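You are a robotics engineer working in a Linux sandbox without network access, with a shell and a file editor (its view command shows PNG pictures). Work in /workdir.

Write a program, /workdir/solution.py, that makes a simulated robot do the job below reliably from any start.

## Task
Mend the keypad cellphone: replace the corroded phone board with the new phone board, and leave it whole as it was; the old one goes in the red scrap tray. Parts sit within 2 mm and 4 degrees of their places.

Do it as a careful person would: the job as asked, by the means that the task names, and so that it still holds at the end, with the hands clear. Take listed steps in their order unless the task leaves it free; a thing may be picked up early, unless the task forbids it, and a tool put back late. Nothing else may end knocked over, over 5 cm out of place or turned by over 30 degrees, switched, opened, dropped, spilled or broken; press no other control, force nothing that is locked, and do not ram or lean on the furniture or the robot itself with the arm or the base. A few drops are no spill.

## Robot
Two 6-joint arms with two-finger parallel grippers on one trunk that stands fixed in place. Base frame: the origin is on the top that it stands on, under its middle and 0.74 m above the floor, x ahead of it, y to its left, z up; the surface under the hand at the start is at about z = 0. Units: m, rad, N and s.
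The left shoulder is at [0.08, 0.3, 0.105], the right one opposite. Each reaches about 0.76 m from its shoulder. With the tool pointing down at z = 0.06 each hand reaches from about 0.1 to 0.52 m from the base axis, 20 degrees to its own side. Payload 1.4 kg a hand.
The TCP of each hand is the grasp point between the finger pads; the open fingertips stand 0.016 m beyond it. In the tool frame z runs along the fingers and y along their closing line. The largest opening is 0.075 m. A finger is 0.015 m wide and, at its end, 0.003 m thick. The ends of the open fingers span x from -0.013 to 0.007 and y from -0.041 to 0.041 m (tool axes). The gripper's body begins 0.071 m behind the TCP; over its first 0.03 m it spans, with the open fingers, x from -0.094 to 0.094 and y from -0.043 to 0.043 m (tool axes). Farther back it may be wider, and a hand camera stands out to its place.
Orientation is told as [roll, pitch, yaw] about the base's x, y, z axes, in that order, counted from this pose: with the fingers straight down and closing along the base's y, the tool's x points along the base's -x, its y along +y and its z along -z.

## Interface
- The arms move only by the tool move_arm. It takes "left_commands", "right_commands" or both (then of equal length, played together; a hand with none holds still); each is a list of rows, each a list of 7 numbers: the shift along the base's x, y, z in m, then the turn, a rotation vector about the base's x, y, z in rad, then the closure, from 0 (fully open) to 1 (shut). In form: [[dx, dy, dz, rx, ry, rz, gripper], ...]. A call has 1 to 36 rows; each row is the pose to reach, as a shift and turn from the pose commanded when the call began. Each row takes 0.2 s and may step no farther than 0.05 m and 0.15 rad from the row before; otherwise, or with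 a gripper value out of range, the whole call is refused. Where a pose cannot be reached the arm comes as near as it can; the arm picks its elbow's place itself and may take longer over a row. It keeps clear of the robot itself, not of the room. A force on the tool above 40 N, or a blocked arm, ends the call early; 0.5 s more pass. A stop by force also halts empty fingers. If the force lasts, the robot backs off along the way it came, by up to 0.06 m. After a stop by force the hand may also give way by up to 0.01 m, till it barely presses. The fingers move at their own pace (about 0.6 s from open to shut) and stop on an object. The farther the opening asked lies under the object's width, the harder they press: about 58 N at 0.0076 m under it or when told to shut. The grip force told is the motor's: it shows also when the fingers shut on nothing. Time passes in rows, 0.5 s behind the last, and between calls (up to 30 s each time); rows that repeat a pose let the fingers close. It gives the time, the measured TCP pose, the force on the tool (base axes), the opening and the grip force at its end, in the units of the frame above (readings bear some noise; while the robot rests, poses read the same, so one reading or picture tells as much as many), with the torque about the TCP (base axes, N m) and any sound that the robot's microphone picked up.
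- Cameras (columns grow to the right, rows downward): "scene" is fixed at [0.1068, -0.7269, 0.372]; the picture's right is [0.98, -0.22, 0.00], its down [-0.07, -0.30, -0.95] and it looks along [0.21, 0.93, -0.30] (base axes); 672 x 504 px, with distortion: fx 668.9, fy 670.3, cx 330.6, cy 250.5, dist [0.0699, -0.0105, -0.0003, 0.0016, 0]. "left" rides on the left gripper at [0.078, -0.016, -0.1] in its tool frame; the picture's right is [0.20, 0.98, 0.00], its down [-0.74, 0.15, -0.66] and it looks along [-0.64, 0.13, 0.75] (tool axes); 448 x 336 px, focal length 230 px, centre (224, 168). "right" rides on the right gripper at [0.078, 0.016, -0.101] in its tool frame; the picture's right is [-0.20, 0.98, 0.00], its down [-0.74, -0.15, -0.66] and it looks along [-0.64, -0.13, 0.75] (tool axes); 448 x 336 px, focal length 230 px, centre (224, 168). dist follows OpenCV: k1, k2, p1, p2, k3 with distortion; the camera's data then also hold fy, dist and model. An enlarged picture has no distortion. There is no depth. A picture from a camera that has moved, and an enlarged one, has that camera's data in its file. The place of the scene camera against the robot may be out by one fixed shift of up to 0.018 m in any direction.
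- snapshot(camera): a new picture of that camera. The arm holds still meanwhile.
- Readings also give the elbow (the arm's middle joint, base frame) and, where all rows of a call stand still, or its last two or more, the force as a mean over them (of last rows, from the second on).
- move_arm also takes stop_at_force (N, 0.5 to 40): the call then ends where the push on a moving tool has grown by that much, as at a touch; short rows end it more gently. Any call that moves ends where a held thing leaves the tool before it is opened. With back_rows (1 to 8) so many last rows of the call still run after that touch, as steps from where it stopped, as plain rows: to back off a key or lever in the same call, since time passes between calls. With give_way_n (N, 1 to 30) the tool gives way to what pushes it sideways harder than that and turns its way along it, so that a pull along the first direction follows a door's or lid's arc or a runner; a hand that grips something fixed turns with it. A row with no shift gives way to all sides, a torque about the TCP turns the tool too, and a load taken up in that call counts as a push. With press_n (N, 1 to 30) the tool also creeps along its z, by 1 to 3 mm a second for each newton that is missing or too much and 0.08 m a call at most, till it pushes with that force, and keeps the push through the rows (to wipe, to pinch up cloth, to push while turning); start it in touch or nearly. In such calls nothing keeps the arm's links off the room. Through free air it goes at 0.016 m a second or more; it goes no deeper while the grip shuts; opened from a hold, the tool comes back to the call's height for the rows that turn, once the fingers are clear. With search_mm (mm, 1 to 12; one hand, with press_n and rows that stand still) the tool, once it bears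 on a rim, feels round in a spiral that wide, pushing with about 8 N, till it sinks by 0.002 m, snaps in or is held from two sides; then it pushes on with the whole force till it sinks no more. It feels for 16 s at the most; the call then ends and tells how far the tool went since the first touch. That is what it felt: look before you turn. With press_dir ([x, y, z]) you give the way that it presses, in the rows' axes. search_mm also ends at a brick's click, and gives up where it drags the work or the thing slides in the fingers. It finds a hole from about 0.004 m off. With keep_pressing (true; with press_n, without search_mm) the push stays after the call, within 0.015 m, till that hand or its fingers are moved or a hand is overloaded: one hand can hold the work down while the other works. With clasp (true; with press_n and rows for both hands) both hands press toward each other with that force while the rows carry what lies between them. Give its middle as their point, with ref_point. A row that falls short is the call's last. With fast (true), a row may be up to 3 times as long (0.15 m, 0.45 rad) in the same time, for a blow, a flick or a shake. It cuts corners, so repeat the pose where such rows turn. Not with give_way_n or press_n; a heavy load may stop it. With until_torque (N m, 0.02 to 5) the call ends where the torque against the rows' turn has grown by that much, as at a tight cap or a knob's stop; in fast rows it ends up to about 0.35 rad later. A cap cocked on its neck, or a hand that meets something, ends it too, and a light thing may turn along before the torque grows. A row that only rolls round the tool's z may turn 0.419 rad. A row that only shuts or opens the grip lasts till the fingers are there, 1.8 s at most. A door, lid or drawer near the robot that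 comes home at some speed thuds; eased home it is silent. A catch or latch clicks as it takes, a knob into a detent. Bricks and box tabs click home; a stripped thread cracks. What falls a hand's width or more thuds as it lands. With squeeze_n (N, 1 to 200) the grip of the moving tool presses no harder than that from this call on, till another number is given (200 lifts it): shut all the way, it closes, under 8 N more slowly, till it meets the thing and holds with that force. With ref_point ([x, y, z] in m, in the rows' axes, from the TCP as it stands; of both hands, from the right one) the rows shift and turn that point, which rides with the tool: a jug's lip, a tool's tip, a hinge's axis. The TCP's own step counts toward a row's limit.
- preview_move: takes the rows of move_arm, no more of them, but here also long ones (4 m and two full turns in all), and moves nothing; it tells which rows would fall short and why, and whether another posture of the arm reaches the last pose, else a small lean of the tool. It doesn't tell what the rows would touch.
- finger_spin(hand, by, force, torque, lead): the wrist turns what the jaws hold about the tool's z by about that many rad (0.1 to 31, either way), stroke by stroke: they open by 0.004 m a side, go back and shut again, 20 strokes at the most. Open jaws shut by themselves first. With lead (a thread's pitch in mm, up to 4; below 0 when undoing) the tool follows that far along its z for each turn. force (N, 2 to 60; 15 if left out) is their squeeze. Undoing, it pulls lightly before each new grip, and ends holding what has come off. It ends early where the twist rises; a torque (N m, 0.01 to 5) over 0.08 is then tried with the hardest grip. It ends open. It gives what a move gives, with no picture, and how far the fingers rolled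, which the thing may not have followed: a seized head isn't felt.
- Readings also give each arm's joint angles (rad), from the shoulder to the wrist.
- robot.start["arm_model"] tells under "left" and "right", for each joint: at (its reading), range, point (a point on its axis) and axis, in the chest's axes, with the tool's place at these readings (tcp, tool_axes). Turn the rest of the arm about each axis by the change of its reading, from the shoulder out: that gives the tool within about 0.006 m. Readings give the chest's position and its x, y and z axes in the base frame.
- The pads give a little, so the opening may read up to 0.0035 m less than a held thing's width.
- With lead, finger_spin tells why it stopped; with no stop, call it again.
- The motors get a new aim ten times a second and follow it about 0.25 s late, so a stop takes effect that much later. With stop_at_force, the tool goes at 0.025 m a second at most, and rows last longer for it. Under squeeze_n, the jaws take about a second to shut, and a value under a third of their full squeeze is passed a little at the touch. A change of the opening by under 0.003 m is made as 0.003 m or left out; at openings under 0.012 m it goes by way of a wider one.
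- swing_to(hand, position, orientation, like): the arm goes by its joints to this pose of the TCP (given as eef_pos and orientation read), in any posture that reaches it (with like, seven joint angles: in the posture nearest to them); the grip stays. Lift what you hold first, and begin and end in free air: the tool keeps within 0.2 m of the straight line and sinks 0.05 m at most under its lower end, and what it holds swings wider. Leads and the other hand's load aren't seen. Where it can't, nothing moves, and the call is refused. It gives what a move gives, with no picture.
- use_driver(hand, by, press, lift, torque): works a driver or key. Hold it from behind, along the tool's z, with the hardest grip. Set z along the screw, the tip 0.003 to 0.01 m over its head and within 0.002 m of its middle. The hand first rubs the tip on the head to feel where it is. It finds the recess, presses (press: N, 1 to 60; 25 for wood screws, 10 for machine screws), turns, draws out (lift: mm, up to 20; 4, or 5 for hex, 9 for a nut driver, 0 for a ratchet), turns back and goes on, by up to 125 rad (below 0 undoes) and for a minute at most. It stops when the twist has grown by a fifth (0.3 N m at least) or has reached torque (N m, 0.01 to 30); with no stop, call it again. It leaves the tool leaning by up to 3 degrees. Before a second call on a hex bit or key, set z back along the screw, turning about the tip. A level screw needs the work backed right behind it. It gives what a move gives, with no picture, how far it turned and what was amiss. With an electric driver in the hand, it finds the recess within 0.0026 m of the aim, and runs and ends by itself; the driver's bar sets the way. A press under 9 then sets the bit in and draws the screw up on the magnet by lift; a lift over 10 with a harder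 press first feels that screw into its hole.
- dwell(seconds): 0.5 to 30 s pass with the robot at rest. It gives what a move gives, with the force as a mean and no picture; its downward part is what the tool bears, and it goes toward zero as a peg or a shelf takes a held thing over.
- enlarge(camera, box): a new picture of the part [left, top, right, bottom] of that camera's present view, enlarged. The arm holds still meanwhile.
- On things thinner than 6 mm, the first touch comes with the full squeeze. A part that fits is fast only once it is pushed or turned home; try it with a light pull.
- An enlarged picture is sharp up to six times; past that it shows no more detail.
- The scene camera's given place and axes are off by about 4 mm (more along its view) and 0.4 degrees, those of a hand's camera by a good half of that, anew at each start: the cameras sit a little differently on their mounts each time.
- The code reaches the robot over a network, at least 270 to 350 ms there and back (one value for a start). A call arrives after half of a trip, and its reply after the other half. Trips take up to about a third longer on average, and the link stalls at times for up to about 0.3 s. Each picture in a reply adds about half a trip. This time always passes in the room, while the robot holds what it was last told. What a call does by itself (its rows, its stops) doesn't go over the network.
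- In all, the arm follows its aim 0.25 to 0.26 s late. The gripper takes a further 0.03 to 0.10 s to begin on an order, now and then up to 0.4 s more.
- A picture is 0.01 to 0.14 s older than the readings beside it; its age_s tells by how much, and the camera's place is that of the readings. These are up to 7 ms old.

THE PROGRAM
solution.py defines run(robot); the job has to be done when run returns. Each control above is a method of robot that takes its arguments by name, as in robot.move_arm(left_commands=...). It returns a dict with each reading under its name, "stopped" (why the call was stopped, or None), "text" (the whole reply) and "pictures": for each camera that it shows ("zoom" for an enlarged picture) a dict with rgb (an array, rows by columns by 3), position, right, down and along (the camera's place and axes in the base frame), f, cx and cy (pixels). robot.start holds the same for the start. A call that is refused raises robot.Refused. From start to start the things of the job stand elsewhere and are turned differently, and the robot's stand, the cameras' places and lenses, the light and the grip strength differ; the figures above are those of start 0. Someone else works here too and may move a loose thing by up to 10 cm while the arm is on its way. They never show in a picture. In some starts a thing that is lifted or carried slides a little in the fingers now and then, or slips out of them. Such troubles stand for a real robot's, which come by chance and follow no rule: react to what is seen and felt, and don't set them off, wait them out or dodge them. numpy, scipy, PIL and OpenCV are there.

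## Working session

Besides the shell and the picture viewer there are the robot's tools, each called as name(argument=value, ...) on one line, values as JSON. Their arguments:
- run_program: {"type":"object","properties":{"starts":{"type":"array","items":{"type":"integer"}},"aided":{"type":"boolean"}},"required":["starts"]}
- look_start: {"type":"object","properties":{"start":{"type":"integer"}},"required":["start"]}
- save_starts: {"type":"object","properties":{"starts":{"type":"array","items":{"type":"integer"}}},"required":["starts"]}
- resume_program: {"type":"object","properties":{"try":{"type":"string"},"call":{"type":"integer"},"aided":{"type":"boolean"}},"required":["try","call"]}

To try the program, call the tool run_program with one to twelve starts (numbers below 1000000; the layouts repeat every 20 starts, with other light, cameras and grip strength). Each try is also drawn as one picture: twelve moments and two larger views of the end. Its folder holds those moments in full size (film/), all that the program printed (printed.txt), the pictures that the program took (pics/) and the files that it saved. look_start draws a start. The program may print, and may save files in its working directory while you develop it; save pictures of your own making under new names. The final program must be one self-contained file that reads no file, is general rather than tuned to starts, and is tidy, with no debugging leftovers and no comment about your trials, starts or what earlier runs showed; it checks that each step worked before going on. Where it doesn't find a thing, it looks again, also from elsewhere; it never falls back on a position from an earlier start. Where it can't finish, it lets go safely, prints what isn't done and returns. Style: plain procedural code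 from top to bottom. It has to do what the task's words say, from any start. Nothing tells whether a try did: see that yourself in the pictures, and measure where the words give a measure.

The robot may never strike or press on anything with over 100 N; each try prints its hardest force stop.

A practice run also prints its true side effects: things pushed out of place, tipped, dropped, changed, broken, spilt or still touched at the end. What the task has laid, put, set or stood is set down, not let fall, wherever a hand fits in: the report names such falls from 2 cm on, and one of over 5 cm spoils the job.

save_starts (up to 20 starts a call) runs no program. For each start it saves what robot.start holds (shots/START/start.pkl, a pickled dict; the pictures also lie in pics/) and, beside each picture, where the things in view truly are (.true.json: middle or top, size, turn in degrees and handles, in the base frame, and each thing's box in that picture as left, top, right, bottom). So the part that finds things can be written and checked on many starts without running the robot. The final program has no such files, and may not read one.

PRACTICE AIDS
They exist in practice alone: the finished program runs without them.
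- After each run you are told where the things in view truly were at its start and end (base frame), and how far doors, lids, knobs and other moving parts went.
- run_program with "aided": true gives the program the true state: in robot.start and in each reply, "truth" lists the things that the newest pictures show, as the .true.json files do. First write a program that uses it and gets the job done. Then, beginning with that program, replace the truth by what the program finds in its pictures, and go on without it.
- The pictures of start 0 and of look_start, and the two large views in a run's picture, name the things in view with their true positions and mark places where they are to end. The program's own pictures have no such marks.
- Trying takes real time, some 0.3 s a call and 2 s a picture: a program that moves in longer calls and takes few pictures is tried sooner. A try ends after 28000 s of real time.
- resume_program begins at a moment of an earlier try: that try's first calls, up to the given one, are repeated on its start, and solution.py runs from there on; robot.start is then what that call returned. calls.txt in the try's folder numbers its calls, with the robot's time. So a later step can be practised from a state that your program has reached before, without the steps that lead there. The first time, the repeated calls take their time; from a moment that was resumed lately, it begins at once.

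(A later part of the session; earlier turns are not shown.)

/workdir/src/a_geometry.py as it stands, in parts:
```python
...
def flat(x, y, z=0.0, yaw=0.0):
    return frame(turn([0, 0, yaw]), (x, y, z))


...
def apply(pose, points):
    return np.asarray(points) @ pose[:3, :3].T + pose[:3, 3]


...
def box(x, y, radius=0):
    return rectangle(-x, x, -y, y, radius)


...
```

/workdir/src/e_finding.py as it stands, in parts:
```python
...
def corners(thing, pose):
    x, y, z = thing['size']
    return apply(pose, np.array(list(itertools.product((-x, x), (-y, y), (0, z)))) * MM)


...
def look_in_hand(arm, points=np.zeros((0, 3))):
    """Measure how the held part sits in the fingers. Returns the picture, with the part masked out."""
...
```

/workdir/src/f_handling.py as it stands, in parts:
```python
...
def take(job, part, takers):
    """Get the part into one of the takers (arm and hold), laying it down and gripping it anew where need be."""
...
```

```bash
cd /workdir && cat src/e_finding.py
```

```text
# ---------------------------------------------------------------- finding things

CLEAR = 0.09                                              # height of the empty tool between places
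ROUGH = [0.008, 0.008, 0.012, 0.06, 0.06, 0.08]           # spreads of shift and turn round an expected pose
FINE = [0.003, 0.003, 0.003, 0.02, 0.02, 0.02]
LEVEL = [0.002, 0.002, 0.0015, 0.006, 0.006, 0.006]


def side_pose(arm, angle, roll, radius=0.28, z=0.145):
    """A high pose on a circle round the shoulder; the angles (degrees) count outwards on the arm's own side."""
    side = np.sign(arm['points'][0, 1])
    angle, roll = side * np.radians([angle, roll])
    x, y, _ = arm['points'][0] + radius * turn([0, 0, angle])[:, 0]
    return flat(x, y, z, angle + roll) @ frame(DOWN)


def call_up(job, arm):
    """Make the arm ready to move off, with the other one out of its way."""
    for other in job['arms']:
        rest = side_pose(other, 65, -30, 0.25, 0.13)
        if other is not arm and np.linalg.norm(gap(rest, tool_pose(other))[:3]) > 0.03:
            lift(other, CLEAR)
            travel(other, rest, step=0.04)
    if arm and not arm['part']:
        lift(arm, CLEAR)


def model_of(job, thing):
    if thing is not job['phone']:
        return thing['model']
    models = [job['housing']] + [moved(part['model'], part['seat']) for part in job['parts'] if part['seated']]
    return drawing([model['edges'] for model in models], [solid for model in models for solid in model['solids']])


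def pose_of(job, thing):
    return job['phone']['pose'] @ thing['seat'] if thing.get('seated') else thing['pose']


def corners(thing, pose):
    x, y, z = thing['size']
    return apply(pose, np.array(list(itertools.product((-x, x), (-y, y), (0, z)))) * MM)


def over(thing, pose):
    """Whether the pose lies within the thing's outline."""
    return thing['pose'] is not None and (np.abs(offset(pose, thing['pose'])[:2]) < np.array(thing['size'][:2]) * MM).all()


def ground_under(job, thing, pose):
    """The height at which a thing would rest at this place."""
    if 'seat' not in thing:
        return 0.0
    return thing['seat'][2, 3] if over(job['phone'], pose) else 0.004 if over(job['tray'], pose) else 0.0


def measure(picture, model, pose, spread):
    return match(picture, model, inverse(camera_of(picture)) @ pose, spread)


def is_corroded(picture, seen):
    """Whether the battery bay of the board at this pose (in camera axes) is stained."""
    points = apply(seen, np.array(list(itertools.product(range(-4, 34, 2), range(-11, 12, 2), [6.2]))) * MM)
    stained = sample(colours(picture)['tinted'].astype(np.float32), project(picture, points)[None])[0]
    return stained[in_view(picture, points)].sum() > 0.15 * in_view(picture, points).sum()


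def convincing(picture, thing, fit):
    pose = camera_of(picture) @ fit['pose']
    return (fit['share'] > 0.68 and fit['score'] > 40 and pose[2, 2] > 0.85 and -0.03 < pose[2, 3] < 0.05
            and ('corroded' not in thing or thing['corroded'] == is_corroded(picture, fit['pose'])))


def spot(job, picture, thing):
    """The best fit of the thing anywhere in the picture, or None."""
    camera, model, fits = camera_of(picture), model_of(job, thing), []
    for peak in colour_peaks(picture, camera, thing, 0.0):
        z = ground_under(job, thing, peak)
        peak[:3, 3] += (camera[:3, 3] - peak[:3, 3]) * z / camera[2, 3]
        fits += [measure(picture, model, peak @ flat(0, 0, 0, yaw), ROUGH) for yaw in (0, np.pi)]
    return max((fit for fit in fits if convincing(picture, thing, fit)), key=lambda fit: fit['score'], default=None)


def scan(job, arm, view, things):
    """Take a picture from the view and note for each thing the best sight of it so far."""
    call_up(job, arm)
    arm['closure'] = 0.0
    travel(arm, view, step=0.04)
    picture = take_picture(arm)
    job['views'].append(picture)
    for thing in things:
        fit = spot(job, picture, thing)
        if fit and (thing['pose'] is None or fit['score'] > thing['score']):
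            thing.update(pose=camera_of(picture) @ fit['pose'], score=fit['score'])


def find(job, thing):
    """Look for a thing whose place is not known, first round where it was last."""
    views = [(arm, side_pose(arm, angle, roll, radius)) for arm in job['arms'] for angle in range(-60, 76, 22)
             for roll, radius in ((-90, 0.28), (90, 0.28), (0, 0.3))]
    near = thing.get('last', flat(0.3, 0))[:2, 3]
    views.sort(key=lambda view: np.linalg.norm(apply(view[1], [-0.01, 0, 0])[:2] - near))
    for arm, view in views:
        if thing['pose'] is not None:
            return
        scan(job, arm, view, [thing])
    if thing['pose'] is None:
        raise Setback(f"the {thing['name']} is nowhere to be seen")


def lost(thing, why):
    thing['last'], thing['pose'] = thing['pose'], None
    return Setback(f"the {thing['name']} {why}")


def level(picture, seen, z):
    """Learn the arm's skew from a thing that lies flat at height z."""
    arm, read = picture['arm'], picture['read']
    axis = np.cross((read @ arm['mount'] @ seen)[:3, 2], [0, 0, 1])
    arm['skew'] = np.r_[turn([0, 0, -bearing(arm, read)]) @ axis, 0]
    arm['skew'][3] = z - (camera_of(picture) @ seen)[2, 3]
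    arm['levelled'] = True


def look(job, arm, thing, spread):
    """Measure a thing with the empty hand's camera; a part that sits in the phone is measured with the phone."""
    phone = job['phone']
    thing = phone if thing.get('seated') else thing
    model = model_of(job, thing)
    whole_view = spread is ROUGH and thing is not phone
    picture = take_picture(arm, None if whole_view else apply(thing['pose'], model['edges'][:, :3]), 2500 * spread[0] + 4)
    fit = measure(picture, model, thing['pose'], spread)
    if whole_view:
        fit = max(fit, spot(job, picture, thing) or fit, key=lambda fit: fit['score'])
    if not convincing(picture, thing, fit):
        raise Setback('the phone is not seen well') if thing is phone else lost(thing, 'is not where it was')
    pose = camera_of(picture) @ fit['pose']
    z = ground_under(job, thing, pose)
    lies_flat = pose[2, 2] > np.cos(0.07) and abs(pose[2, 3] - z) < 0.012 or not arm['levelled']
    if thing is phone or lies_flat and not over(phone, pose):
        level(picture, fit['pose'], z)
    thing['pose'] = camera_of(picture) @ fit['pose']
    if thing is phone and arm is job['hand']:
        phone['skew'] = arm['skew'].copy()
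    return picture


def look_in_hand(arm, points=np.zeros((0, 3))):
    """Measure how the held part sits in the fingers. Returns the picture, with the part masked out."""
    part = arm['part']
    picture = take_picture(arm, np.vstack([corners(part, tool_pose(arm) @ arm['grip']), points]))
    expected = inverse(arm['mount']) @ arm['grip']
    fit = refine(picture, part['model'], expected, expected, [0.002, 0.001, 0.0007, 0.01, 0.015, 0.015])
    slid = match(picture, part['model'], expected, [0.008, 0.001, 0.005, 0.015, 0.12, 0.02])
    if slid['score'] > fit['score'] + 0.1 * slid['count']:
        fit = slid
    if fit['share'] > 0.55:
        arm['grip'] = arm['mount'] @ fit['pose']
    return screened(picture, corners(part, fit['pose']))


def look_past(job, arm, spread):
    """Measure the held part and the phone under it in one picture."""
    phone, model = job['phone'], model_of(job, job['phone'])
    picture = look_in_hand(arm, apply(phone['pose'], model['edges'][:, :3]))
    fit = measure(picture, model, flattened(phone['pose'], phone['pose'][2, 3]), spread)
    if fit['share'] < 0.55:
        raise Setback('the phone is not seen well')
    phone['pose'] = camera_of(picture) @ fit['pose']
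```

```bash
cd /workdir && cat src/f_handling.py; cat dev/tail.py; cat dev/build.sh
```

```text
# ---------------------------------------------------------------- handling the parts

CARRY = 0.047                                             # height of a carried part's underside


def free_room(job):
    """For each 5 mm cell of the table ahead, by x and y, the distance to whatever is not bare table."""
    x, y = np.meshgrid(np.arange(0, 0.65, 0.005), np.arange(-0.7, 0.7, 0.005), indexing='ij')
    ground, free = np.stack([x, y, 0 * x], -1), np.zeros(x.shape, np.uint8)
    for picture in job['views']:
        camera = camera_of(picture)
        points = apply(inverse(camera), ground)
        bare = sample(colours(picture)['bare'].astype(np.float32), project(picture, points)) > 0.5
        free |= bare & in_view(picture, points) & (np.linalg.norm(points, axis=2) < 1.7 * camera[2, 3])
    free = cv2.morphologyEx(free, cv2.MORPH_CLOSE, np.ones((2, 2)))
    for thing in [job['phone'], job['tray'], *job['parts']]:
        if thing['pose'] is not None:
            cells = (corners(thing, thing['pose'])[:, 1::-1] + [0.7, 0]) / 0.005
            cv2.fillConvexPoly(free, cv2.convexHull(cells.round().astype(np.int32)), 0)
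    return cv2.distanceTransform(np.pad(free, 1), cv2.DIST_L2, 5)[1:-1, 1:-1] * 0.005


def free_spot(job, arm, takers):
    """A roomy place near the phone where the held part can be laid and taken up again with one of the takers."""
    length, width, _ = np.array(arm['part']['size']) * MM
    x, y, yaw = np.meshgrid(np.arange(0.12, 0.5, 0.02), np.arange(-0.5, 0.55, 0.02), np.radians(np.arange(-180, 180, 30)))
    x, y, yaw = x.reshape(-1, 1), y.reshape(-1, 1), yaw.reshape(-1, 1)
    along = np.linspace(width - length, length - width, 5)
    cells = np.stack([y + 0.7 + along * np.sin(yaw), x + along * np.cos(yaw)], -1) / 0.005
    room = sample(free_room(job), cells).min(1, keepdims=True) - width
    phone = job['phone']['pose']
    cost = np.hypot(x - phone[0, 3], y - phone[1, 3]) - 4 * np.minimum(room, 0.055) - 0.02 * np.cos(yaw - yaw_of(phone))
    for k in np.argsort(cost[:, 0]):
        place = flat(x[k, 0], y[k, 0], 0, yaw[k, 0])
        if room[k, 0] > 0.025 and any(reachable(taker, place @ hold, 0.05) for taker, hold in takers):
            if reachable(arm, place @ inverse(arm['grip']), 0.05):
                return place
    raise Setback(f"there is no free place for the {arm['part']['name']}")


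def tray_spot(job, arm, hold):
    """A place on the tray's floor where the arm can lay the board that it has in this hold, or None."""
    for x, y, yaw in itertools.product((0, -0.012, 0.012), (0, -0.008, 0.008), (0, np.pi)):
        place = flattened(job['tray']['pose'], 0.004) @ flat(x, y, 0, yaw)
        if reachable(arm, place @ hold, 0.03):
            return place
    return None


def hover(job, arm, thing, hold, x=-0.02):
    """Bring the empty hand to where its camera has the whole thing in view."""
    call_up(job, arm)
    pose = pose_of(job, thing)
    if arm is job['hand'] and over(job['phone'], pose):
        arm['skew'] = job['phone'].get('skew', arm['skew']).copy()
    travel(arm, flattened(pose, 0) @ at_height(hold, CLEAR) @ flat(-x, 0))


def pick(job, arm, part, hold):
    """Grip the part and raise it to carrying height."""
    call_up(job, arm)
    arm['closure'] = closure_for(part['width'] + 0.014)
    before = pose_of(job, part)
    hover(job, arm, part, hold)
    look(job, arm, part, ROUGH)
    change = offset(pose_of(job, part), before)
    if np.linalg.norm(change[:2]) > 0.04 or abs(change[5]) > 0.4:
        raise Setback(f"the {part['name']} lies elsewhere")
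    for height, step, tolerance in ((0.02, 0.012, 0.0012), (0.0, 0.005, 0.0007)):
        travel(arm, pose_of(job, part) @ raised(hold, height + 0.001), step=step)
        settle(arm, pose_of(job, part) @ raised(hold, height), tolerance, 6)
        look(job, arm, part, FINE)
    settle(arm, pose_of(job, part) @ hold, 0.0007, 6)
    arm['closure'] = 1.0
    play(arm, [arm['aim']] * 7, squeeze_n=part['squeeze'])
    if abs(arm['opening'] - part['width'] + 0.001) > 0.003:
        raise Setback(f"the {part['name']} is not gripped well")
    x, _, z, _, pitch, _ = offset(pose_of(job, part), tool_pose(arm) @ inverse(hold))
    arm.update(part=part, hold=hold, grip=inverse(hold) @ twist(np.array([x, 0, z, 0, pitch, 0])))
    part.update(seated=False, pose=None)
    start, joints = tool_pose(arm), arm['joints']
    for height in np.arange(0.006, 0.11, 0.007):
        posture = solve(arm, as_read(arm, raised(start, height)))
        play(arm, [posture + FRICTION * np.clip((posture - joints) / 0.003, -1, 1)])
        if tool_pose(arm)[2, 3] > start[2, 3] + 0.016:
            break
    else:
        raise Setback(f"the {part['name']} does not come loose")
    lift(arm, CARRY + hold[2, 3])


def let_go(job, arm):
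    """Open the fingers, note where the part should now lie, and rise."""
    part, arm['part'] = arm['part'], None
    pose = tool_pose(arm) @ arm['grip']
    part['pose'] = flattened(pose, ground_under(job, part, pose))
    arm['closure'] = closure_for(part['width'] + 0.012)
    play(arm, [arm['joints']] * 5)
    lift(arm, CLEAR)


def lay(job, arm, place):
    """Carry the held part to a place, set it down and check that it lies there."""
    part = arm['part']
    lift(arm, CARRY + arm['hold'][2, 3])
    travel(arm, at_height(place, CARRY) @ inverse(arm['grip']))
    look_in_hand(arm)
    travel(arm, raised(place, 0.012) @ inverse(arm['grip']), step=0.008)
    settle(arm, raised(place, 0.012) @ inverse(arm['grip']), 0.0015, 3)
    travel(arm, raised(place, -0.007) @ inverse(arm['grip']), step=0.004)
    let_go(job, arm)
    hover(job, arm, part, arm['hold'])
    look(job, arm, part, ROUGH)


def take(job, part, takers):
    """Get the part into one of the takers (arm and hold), laying it down and gripping it anew where need be."""
    for _ in range(3):
        arm = next((arm for arm in job['arms'] if arm['part'] is part), None)
        if arm is None:
            if not part['seated']:
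                find(job, part)
            others = [(arm, hold) for arm in job['arms'] for hold in part['holds']]
            able = [(arm, hold) for arm, hold in takers + others if reachable(arm, pose_of(job, part) @ hold)]
            if not able:
                raise lost(part, 'lies out of reach')
            arm, hold = able[0]
            pick(job, arm, part, hold)
        if sits_well(arm) and any(arm is taker and arm['hold'] is hold for taker, hold in takers):
            return arm
        lay(job, arm, free_spot(job, arm, takers))
    raise Setback(f"the {part['name']} cannot be gripped the right way")


def sits_well(arm):
    x, _, z, _, pitch, _ = offset(arm['hold'] @ arm['grip'], np.eye(4))
    return abs(x) < 0.012 and -0.005 < z < 0.0025 and abs(pitch) < 0.09


def lay_aside(job, part):
    """Take a part off the phone and lay it on the table, ready to be taken up again."""
    takers = [(job['hand'], part['holds'][0])]
    if part['seated'] or part['pose'] is None or over(job['phone'], part['pose']) or part['pose'][2, 3] > 0.008:
        arm = take(job, part, takers)
        lay(job, arm, free_spot(job, arm, takers))
    if over(job['phone'], part['pose']) or part['pose'][2, 3] > 0.008:
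        raise Setback(f"the {part['name']} does not lie on the table")


def scrap(job, part):
    """Take a part off the phone and set it into the tray, by way of the table if only the other arm gets there."""
    tray = job['tray']
    if tray['pose'] is None:
        put_down(job)
        find(job, tray)
    arms = sorted(job['arms'], key=lambda arm: arm is not job['hand'])
    takers = [(arm, hold) for arm in arms for hold in part['holds'] if tray_spot(job, arm, hold) is not None]
    if not takers:
        raise lost(tray, 'stands out of reach')
    arm = take(job, part, takers)
    place = tray_spot(job, arm, arm['hold'])
    if place is not None:
        travel(arm, at_height(place, CARRY) @ inverse(arm['grip']))
        picture = look_in_hand(arm, corners(tray, tray['pose']) + [[[0.1, 0.1, 0]], [[-0.1, -0.1, 0]]][0])
        fit = measure(picture, tray['model'], flattened(tray['pose'], 0), [0.015, 0.015, 0.004, 0.02, 0.02, 0.08])
        fit = max(fit, spot(job, picture, tray) or fit, key=lambda fit: fit['score'])
        if not convincing(picture, tray, fit):
            raise lost(tray, 'is not where it was')
        tray['pose'] = camera_of(picture) @ fit['pose']
        place = tray_spot(job, arm, arm['hold'])
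    if place is None:
        raise Setback('the scrap tray stands elsewhere')
    lay(job, arm, place)
    inside = apply(inverse(flattened(tray['pose'], 0)), corners(part, part['pose']))
    if (np.abs(inside).max(0) > [0.088, 0.058, 0.028]).any():
        raise Setback(f"the {part['name']} does not lie in the tray")


def seating_error(job, arm, part):
    """Look at a part that was let go in the phone; returns its offset from its seat."""
    phone = job['phone']
    part['seated'] = True
    try:
        hover(job, arm, part, part['holds'][0] @ flat(0, 0, 0), -0.015)
        travel(arm, at_height(tool_pose(arm), 0.068), step=0.012)
        picture = look(job, arm, phone, FINE)
    finally:
        part['seated'] = False
    seen = measure(picture, part['model'], phone['pose'] @ part['seat'], [0.003, 0.003, 0.002, 0.04, 0.04, 0.04])
    if not convincing(picture, part, seen):
        raise Setback(f"the {part['name']} is not seen in the phone")
    under = measure(screened(picture, corners(part, seen['pose'])), model_of(job, phone), phone['pose'], LEVEL)
    part['pose'] = camera_of(picture) @ seen['pose']
    return offset(seen['pose'], under['pose'] @ part['seat'])


def fit_in(job, part):
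    """Line a part up over its seat by sight, lower it in and check that it sits there."""
    phone = job['phone']
    arm = take(job, part, [(job['hand'], part['holds'][0])])
    arm['skew'] = phone['skew'].copy()

    def goal(height):
        return raised(phone['pose'] @ part['seat'], height) @ inverse(arm['grip'])

    lift(arm, CARRY + arm['hold'][2, 3])
    travel(arm, goal(CARRY - part['seat'][2, 3]))
    look_past(job, arm, [0.005, 0.005, 0.003, 0.008, 0.008, 0.02])
    travel(arm, goal(part['rim'] + 0.008), step=0.008)
    for height in (0.008, 0.003, 0.002, 0.002, 0.002, 0.002):
        if not sits_well(arm):
            raise Setback(f"the {part['name']} has slid in the fingers")
        settle(arm, goal(part['rim'] + height), 0.001 if height > 0.004 else 0.0004, about=arm['grip'][:3, 3])
        look_past(job, arm, LEVEL)
        x, y, _, _, _, yaw = offset(tool_pose(arm) @ arm['grip'], phone['pose'] @ part['seat'])
        if height < 0.0025 and max(abs(x), abs(y) + abs(yaw) * part['size'][0] * MM) < 0.0005:
            break
    rotation = tool_pose(arm)[:3, :3]
    for height in (part['rim'], part['rim'] - 0.0015):
        lower = frame(rotation, apply(goal(height), arm['grip'][:3, 3]) - rotation @ arm['grip'][:3, 3])
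        settle(arm, lower, 0.0005, 4, arm['grip'][:3, 3], learn=False)
    travel(arm, raised(lower, -part['rim'] - 0.003), step=0.002)
    let_go(job, arm)
    x, y, z, roll, pitch, yaw = seating_error(job, arm, part)
    length, width, _ = np.array(part['size']) * MM
    if max(abs(x), abs(y) + abs(yaw) * length) > 0.0016 or z + abs(roll) * width + abs(pitch) * length > 0.0022:
        raise Setback(f"the {part['name']} does not sit right")
    part.update(seated=True, pose=None)


def snap_shut(job, cover):
    """Press on the cover with the shut fingertips till it clicks home."""
    arm = job['hand']
    arm['closure'] = closure_for(0.054)
    hover(job, arm, cover, cover['holds'][0])
    look(job, arm, cover, FINE)
    for x in (0.005, -0.03, 0.04):
        touch = pose_of(job, cover) @ flat(x, 0, 0.03) @ frame(DOWN)
        arm['closure'] = 1.0
        travel(arm, raised(touch, 0.012), step=0.012)
        settle(arm, raised(touch, 0.008), 0.001, 4)
        for depth in np.arange(0.0, 0.1, 0.006):
            play(arm, [solve(arm, as_read(arm, raised(touch, -depth)))] * 2)
            if arm['clicks'] or arm['force'][2] > 33:
                break
        travel(arm, raised(touch, 0.015), step=0.012)
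        if arm['clicks']:
            return
    raise Setback('the cover does not click home')


def put_down(job):
    """Leave whatever is in a hand on the table."""
    for arm in job['arms']:
        if arm['part']:
            lay(job, arm, free_spot(job, arm, [(arm, arm['hold'])]))


def recover(job):
    """After a setback: note a dropped part, open empty fingers and get both hands up."""
    for arm in job['arms']:
        part = arm['part']
        if part and (arm['opening'] < part['width'] - 0.01 or arm['aim'] is None):
            let_go(job, arm)
        elif part:
            lift(arm, CARRY + arm['hold'][2, 3])
        else:
            if arm['closure'] == 1.0 and arm['opening'] > 0.01:
                arm['closure'] = closure_for(arm['opening'] + 0.012)
                play(arm, [arm['joints']] * 5)
            lift(arm, CLEAR)


# ---------------------------------------------------------------- the job

def survey(job, phone):
    """Find the phone, the new board and the tray, and choose the hand that works on the phone."""
    wanted = [phone, job['new'], job['tray']]
    for arm in job['arms']:
        for angle in (-58, -37, -16, 5, 26, 47):
            if angle < 10 or job['new']['pose'] is None or arm['points'][0, 1] * job['new']['pose'][1, 3] > 0:
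                scan(job, arm, side_pose(arm, angle, -90), wanted)
    for thing in wanted:
        find(job, thing)
    grip = flattened(phone['pose'], 0) @ job['old']['seat'] @ job['old']['holds'][0]
    able = [arm for arm in job['arms'] if reachable(arm, grip)]
    if not able:
        raise lost(phone, 'lies out of reach')
    job['hand'] = min(able, key=lambda arm: np.linalg.norm(grip[:3, 3] - arm['points'][0]))


def attempt(job, step, thing):
    """Run a step till it works; returns whether it did."""
    for count in range(8):
        try:
            if count:
                recover(job)
            step(job, thing)
            return True
        except (Setback, job['robot'].Refused) as why:
            print(f'Setback: {why}.')
    return False


def run(robot):
    job = make_things()
    job.update(robot=robot, arms=[make_arm(robot, name) for name in ('left', 'right')], views=[], hand=None,
               housing=draw_housing(), parts=[job[name] for name in ('old', 'new', 'battery', 'cover')])
    for arm in job['arms']:
        restart(arm)
    steps = [('find the things', survey, 'phone'),
             ('take the cover off', lay_aside, 'cover'),
             ('take the battery out', lay_aside, 'battery'),
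             ('put the corroded board in the scrap tray', scrap, 'old'),
             ('put the new board in', fit_in, 'new'),
             ('put the battery in', fit_in, 'battery'),
             ('put the cover on', fit_in, 'cover'),
             ('press the cover home', snap_shut, 'cover')]
    while steps and attempt(job, steps[0][1], job[steps[0][2]]):
        print('Done:', steps.pop(0)[0])
    attempt(job, lambda job, _: (recover(job), put_down(job), call_up(job, None)), None)
    if steps:
        print('Not done:', '; '.join(step[0] for step in steps))


# ================================================================ DEV TAIL
import pickle, sys, time, traceback
np.set_printoptions(precision=1, suppress=True, linewidth=220)
_LOG = []; _S = dict(calls=0, t=0, pic=0, last=None, quiet=0)
def _mm(v): return np.round(np.asarray(v) * 1000, 1)
def _p(*a): print(f"[{_S['calls']} {_S['t']:.0f}s]", *a, flush=True)
class _Robot:
    def __init__(s, r): s.r = r; s.start = r.start; s.Refused = r.Refused
    def __getattr__(s, n):
        def call(**kw):
            _S['calls'] += 1; r = getattr(s.r, n)(**kw); _S['t'] = r.get('t', _S['t'])
            extra = [l for l in r['text'].split('\n') if l and not l.startswith(('t:', 'left_', 'right_', 'chest'))]
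            if n == 'move_arm' and (extra or r['stopped']): _p('!!', r['stopped'], extra)
            if r.get('truth') and n in ('snapshot', 'enlarge'):
                t = r['truth']; t = t['things'] if isinstance(t, dict) else t
                for x in t:
                    if 'centre' in x:
                        key = (x['centre'], x['yaw'], x['tilt']); old = _S.get(x['name'])
                        if old != key: _LOG.append(('truth', _S['calls'], x))
                        _S[x['name']] = key
            return r
        return call
def _draw(p, m, T, im=None):
    k = 2
    if im is None:
        im = cv2.resize(p['rgb'][:, :, ::-1], None, fx=k, fy=k, interpolation=cv2.INTER_CUBIC); im = np.clip(255 * (im / 255.) ** (1 / 1.4), 0, 255).astype(np.uint8)
    e = visible_edges(p, m, T)
    if len(e) > 1:
        u, n = edge_pixels(p, e, T); pos, st = edge_candidates(p, u, n, e[:, 6], 2); good = ((np.abs(pos) < 1) & (st > .05)).any(1)
        for q, g in zip((u + .5) * k - .5, good): cv2.circle(im, tuple((q * 16).astype(int)), 14, (0, 255, 0) if g else (0, 0, 255), -1, cv2.LINE_AA, 4)
    return im
def _wrap(name, after):
    f = globals()[name]
    def g(*a, **k):
        r = f(*a, **k); after(r, *a, **k); return r
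    globals()[name] = g
def _picture(r, arm, *a, **k):
    r['n'] = _S['calls']; _S['im'] = None
    _LOG.append(('pic', r['n'], arm['name'], dict(f=r['f'], cx=r['cx'], cy=r['cy'], read=r['read'], mount=arm['mount'], opening=arm['opening'], skew=arm['skew'].copy(), grip=arm.get('grip'), part=arm['part'] and arm['part']['name'], png=cv2.imencode('.png', r['rgb'])[1])))
_wrap('take_picture', _picture)
def _match(r, p, m, T, spread):
    if 'n' not in p or _S['quiet']: return
    _LOG.append(('fit', p['n'], len(m['edges']), T, list(spread), r))
    _S['im'] = _draw(p, m, r['pose'], _S['im']); cv2.imwrite(f"fit_{p['n']:03d}.jpg", _S['im'])
    _p(f"    fit{len(m['edges'])} share {r['share']:.2f} n {r['count']} score {r['score']:.0f} d", _mm(offset(r['pose'], T)))
_wrap('match', _match)
_spot = spot
def spot(job, p, thing):
    _S['quiet'] = 1; r = _spot(job, p, thing); _S['quiet'] = 0
    if r: W = camera_of(p) @ r['pose']; _p(f"    spot {thing['name']} share {r['share']:.2f} score {r['score']:.0f} at", _mm(W[:3, 3]), round(np.degrees(yaw_of(W))), 'tilt', round(np.arccos(min(1, W[2, 2])), 3))
    return r
_wrap('look', lambda r, job, arm, thing, s: _p('  look', arm['name'], thing['name'], _mm(pose_of(job, thing)[:3, 3]), round(np.degrees(yaw_of(pose_of(job, thing))), 1), 'skew', _mm(arm['skew'][[0, 1, 3]])))
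_wrap('look_in_hand', lambda r, arm, *a: _p('  in hand', _mm(offset(arm['hold'] @ arm['grip'], np.eye(4))), 'w', arm['opening']))
_wrap('look_past', lambda r, job, arm, s: _p('  error', _mm(offset(tool_pose(arm) @ arm['grip'], job['phone']['pose'] @ arm['part']['seat'])), 'F', arm['force']))
_wrap('pick', lambda r, job, arm, part, hold: _p('PICKED', arm['name'], part['name'], 'flipped' if hold is not part['holds'][0] else '', _mm(offset(hold @ arm['grip'], np.eye(4))), arm['opening']))
_wrap('free_spot', lambda r, job, arm, t: _p('  free spot', _mm(r[:2, 3]), round(np.degrees(yaw_of(r)))))
_wrap('seating_error', lambda r, job, arm, part: _p('SEATING', part['name'], _mm(r)))
_let_go = let_go
def let_go(job, arm):
    P = tool_pose(arm) @ arm['grip']
    _p('  let go', arm['part']['name'], _mm(offset(P, job['phone']['pose'] @ arm['part']['seat'])) if over(job['phone'], P) else _mm(P[:3, 3]), 'F', arm['force']); _let_go(job, arm)
_play = play
def play(arm, postures, **k):
    _play(arm, postures, **k)
    if np.linalg.norm(arm['force']) > 13: _p('    force', arm['force'], 'at', _mm(tool_pose(arm)[:3, 3]), 'lead', _mm(gap(arm['command'], arm['read'])))
_run = run
def run(robot):
    t = time.time()
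    try: _run(_Robot(robot))
    finally: pickle.dump(_LOG, open('log.pkl', 'wb')); _p('cpu', round(time.process_time()), 'real', round(time.time() - t))
cd /workdir/src; cat a_geometry.py b_things.py c_vision.py d_motion.py e_finding.py f_handling.py > ../solution.py
if [ "$1" != final ]; then cat ../dev/tail.py >> ../solution.py; fi
python -m py_compile ../solution.py && wc -l ../solution.py
```

```bash
cd /workdir && python - <<'E'
import re
p='src/f_handling.py'; s=open(p).read()
s=s.replace("picture = look_in_hand(arm, corners(tray, tray['pose']) + [[[0.1, 0.1, 0]], [[-0.1, -0.1, 0]]][0])","picture = look_in_hand(arm, apply(tray['pose'], np.c_[box(0.13, 0.1), np.zeros(4)]))")
s=s.replace("if part and (arm['opening'] < part['width'] - 0.01 or arm['aim'] is None):","if part and arm['opening'] < part['width'] - 0.01:")
s=s.replace("part['holds'][0] @ flat(0, 0, 0), -0.015","part['holds'][0], -0.015")
s=s.replace("""    arm = take(job, part, [(job['hand'], part['holds'][0])])
    arm['skew'] = phone['skew'].copy()
""","""    arm = take(job, part, [(job['hand'], part['holds'][0])])
    arm.update(skew=phone['skew'].copy(), clicks=0)
""")
s=s.replace("""    cost = np.hypot(x - phone[0, 3], y - phone[1, 3]) - 4""","""    room[x + length * np.abs(np.cos(yaw)) > phone[0, 3] + 0.07] -= 0.02
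    cost = np.hypot(x - phone[0, 3], y - phone[1, 3]) - 4""")
open(p,'w').write(s)
E
sh dev/build.sh
```

```text
1171 ../solution.py
```

run_program(starts=[0], aided=true)

```text
start 0: the program ran to its end; ended at 1620 s after 1056 calls; force stops 1, the hardest at 40 N; side effects: none; picture: runs/017_start0/film.png
truly, at the start (base frame, m): new phone board middle [0.285, 0.206, 0.007], turned 59.0 degrees; blue back cover middle [0.375, 0.03, 0.028], turned -90.0 degrees; scrap top [0.264, -0.092, 0.004], turned -95.0 degrees; red scrap tray middle [0.264, -0.092, 0.013], turned -95.0 degrees; leaflet middle [0.612, 0.045, 0.133], turned -87.0 degrees
truly, at the end (base frame, m): new phone board middle [0.374, 0.031, 0.025], turned -90.0 degrees; white battery middle [0.374, 0.017, 0.028], turned -90.0 degrees; blue back cover middle [0.375, 0.03, 0.028], turned -90.0 degrees; corroded phone board middle [0.266, -0.095, 0.011], turned -94.0 degrees; scrap top [0.264, -0.092, 0.004], turned -95.0 degrees
so far: 1, the hardest at 40 N']
[1045 1598s]     force [ 1.7 -4.7 20.6] at [372.3 -17.   47.7] lead [  3.   -4.  -50.7  13.1  31.6   0.2]
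[1046 1599s] !! None ["left joints allow a turn about the tool's z of: [1.396, -2.793]", 'stops so far: 1, the hardest at 40 N']
[1046 1599s]     force [ 2.3 -4.2 22.1] at [371.9 -17.   47.5] lead [  3.4  -4.  -56.5  18.3  38.5   1.3]
[1047 1600s] !! None ["left joints allow a turn about the tool's z of: [1.396, -2.793]", 'stops so far: 1, the hardest at 40 N']
[1047 1600s]     force [-0.7 -2.1 22.9] at [371.9 -17.1  47.1] lead [  3.4  -3.9 -62.1  17.   39.7   1.8]
[1048 1601s] !! None ["left joints allow a turn about the tool's z of: [1.396, -2.793]", 'stops so far: 1, the hardest at 40 N']
[1048 1601s]     force [-1.  -2.9 26. ] at [371.5 -16.8  46.2] lead [  3.8  -4.2 -67.1  15.1  42.1   2.8]
[1049 1603s] !! None ["left joints allow a turn about the tool's z of: [1.396, -2.793]", 'stops so far: 1, the hardest at 40 N']
[1049 1603s]     force [-1.3 -0.7 25.9] at [371.3 -16.8  45.6] lead [  4.   -4.2 -72.6  15.2  47.4   2.2]
[1050 1604s] !! None ["left joints allow a turn about the tool's z of: [1.396, -2.793]", 'stops so far: 1, the hardest at 40 N']
[1050 1604s]     force [-1.9 -2.2 27.1] at [370.7 -16.4  44.2] lead [  4.6  -4.6 -77.2  11.1  49.9   1.8]
[1051 1605s] !! None ["left joints allow a turn about the tool's z of: [1.396, -2.793]", 'stops so far: 1, the hardest at 40 N']
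[1051 1605s]     force [-2.8 -1.8 29.9] at [370.8 -16.5  43.7] lead [  4.5  -4.5 -82.7  11.5  50.3   1.8]
[1052 1606s] !! None ["left joints allow a turn about the tool's z of: [1.396, -2.793]", 'stops so far: 1, the hardest at 40 N']
[1052 1606s]     force [-1.8 -1.5 31.9] at [370.7 -16.3  42.4] lead [  4.6  -4.7 -87.4   7.6  52.1   2.8]
[1053 1609s] !! None ["left joints allow a turn about the tool's z of: [1.396, -2.793]", 'stops so far: 1, the hardest at 40 N']
Setback: the cover does not click home.
[1054 1611s] !! None ["left joints allow a turn about the tool's z of: [1.396, -2.793]", 'stops so far: 1, the hardest at 40 N']
[1054 1611s]     force [-7.8  9.8 -5. ] at [380.6 -26.3  91.5] lead [-4.4  5.1 -3.2 25.4 24.3  0.4]
[1055 1616s] !! None ["left joints allow a turn about the tool's z of: [1.92, -2.443]", 'stops so far: 1, the hardest at 40 N']
[1056 1620s] !! None ["left joints allow a turn about the tool's z of: [1.571, -2.618]", 'stops so far: 1, the hardest at 40 N']
Not done: press the cover home
[1056 1620s] cpu 54 real 1261
```

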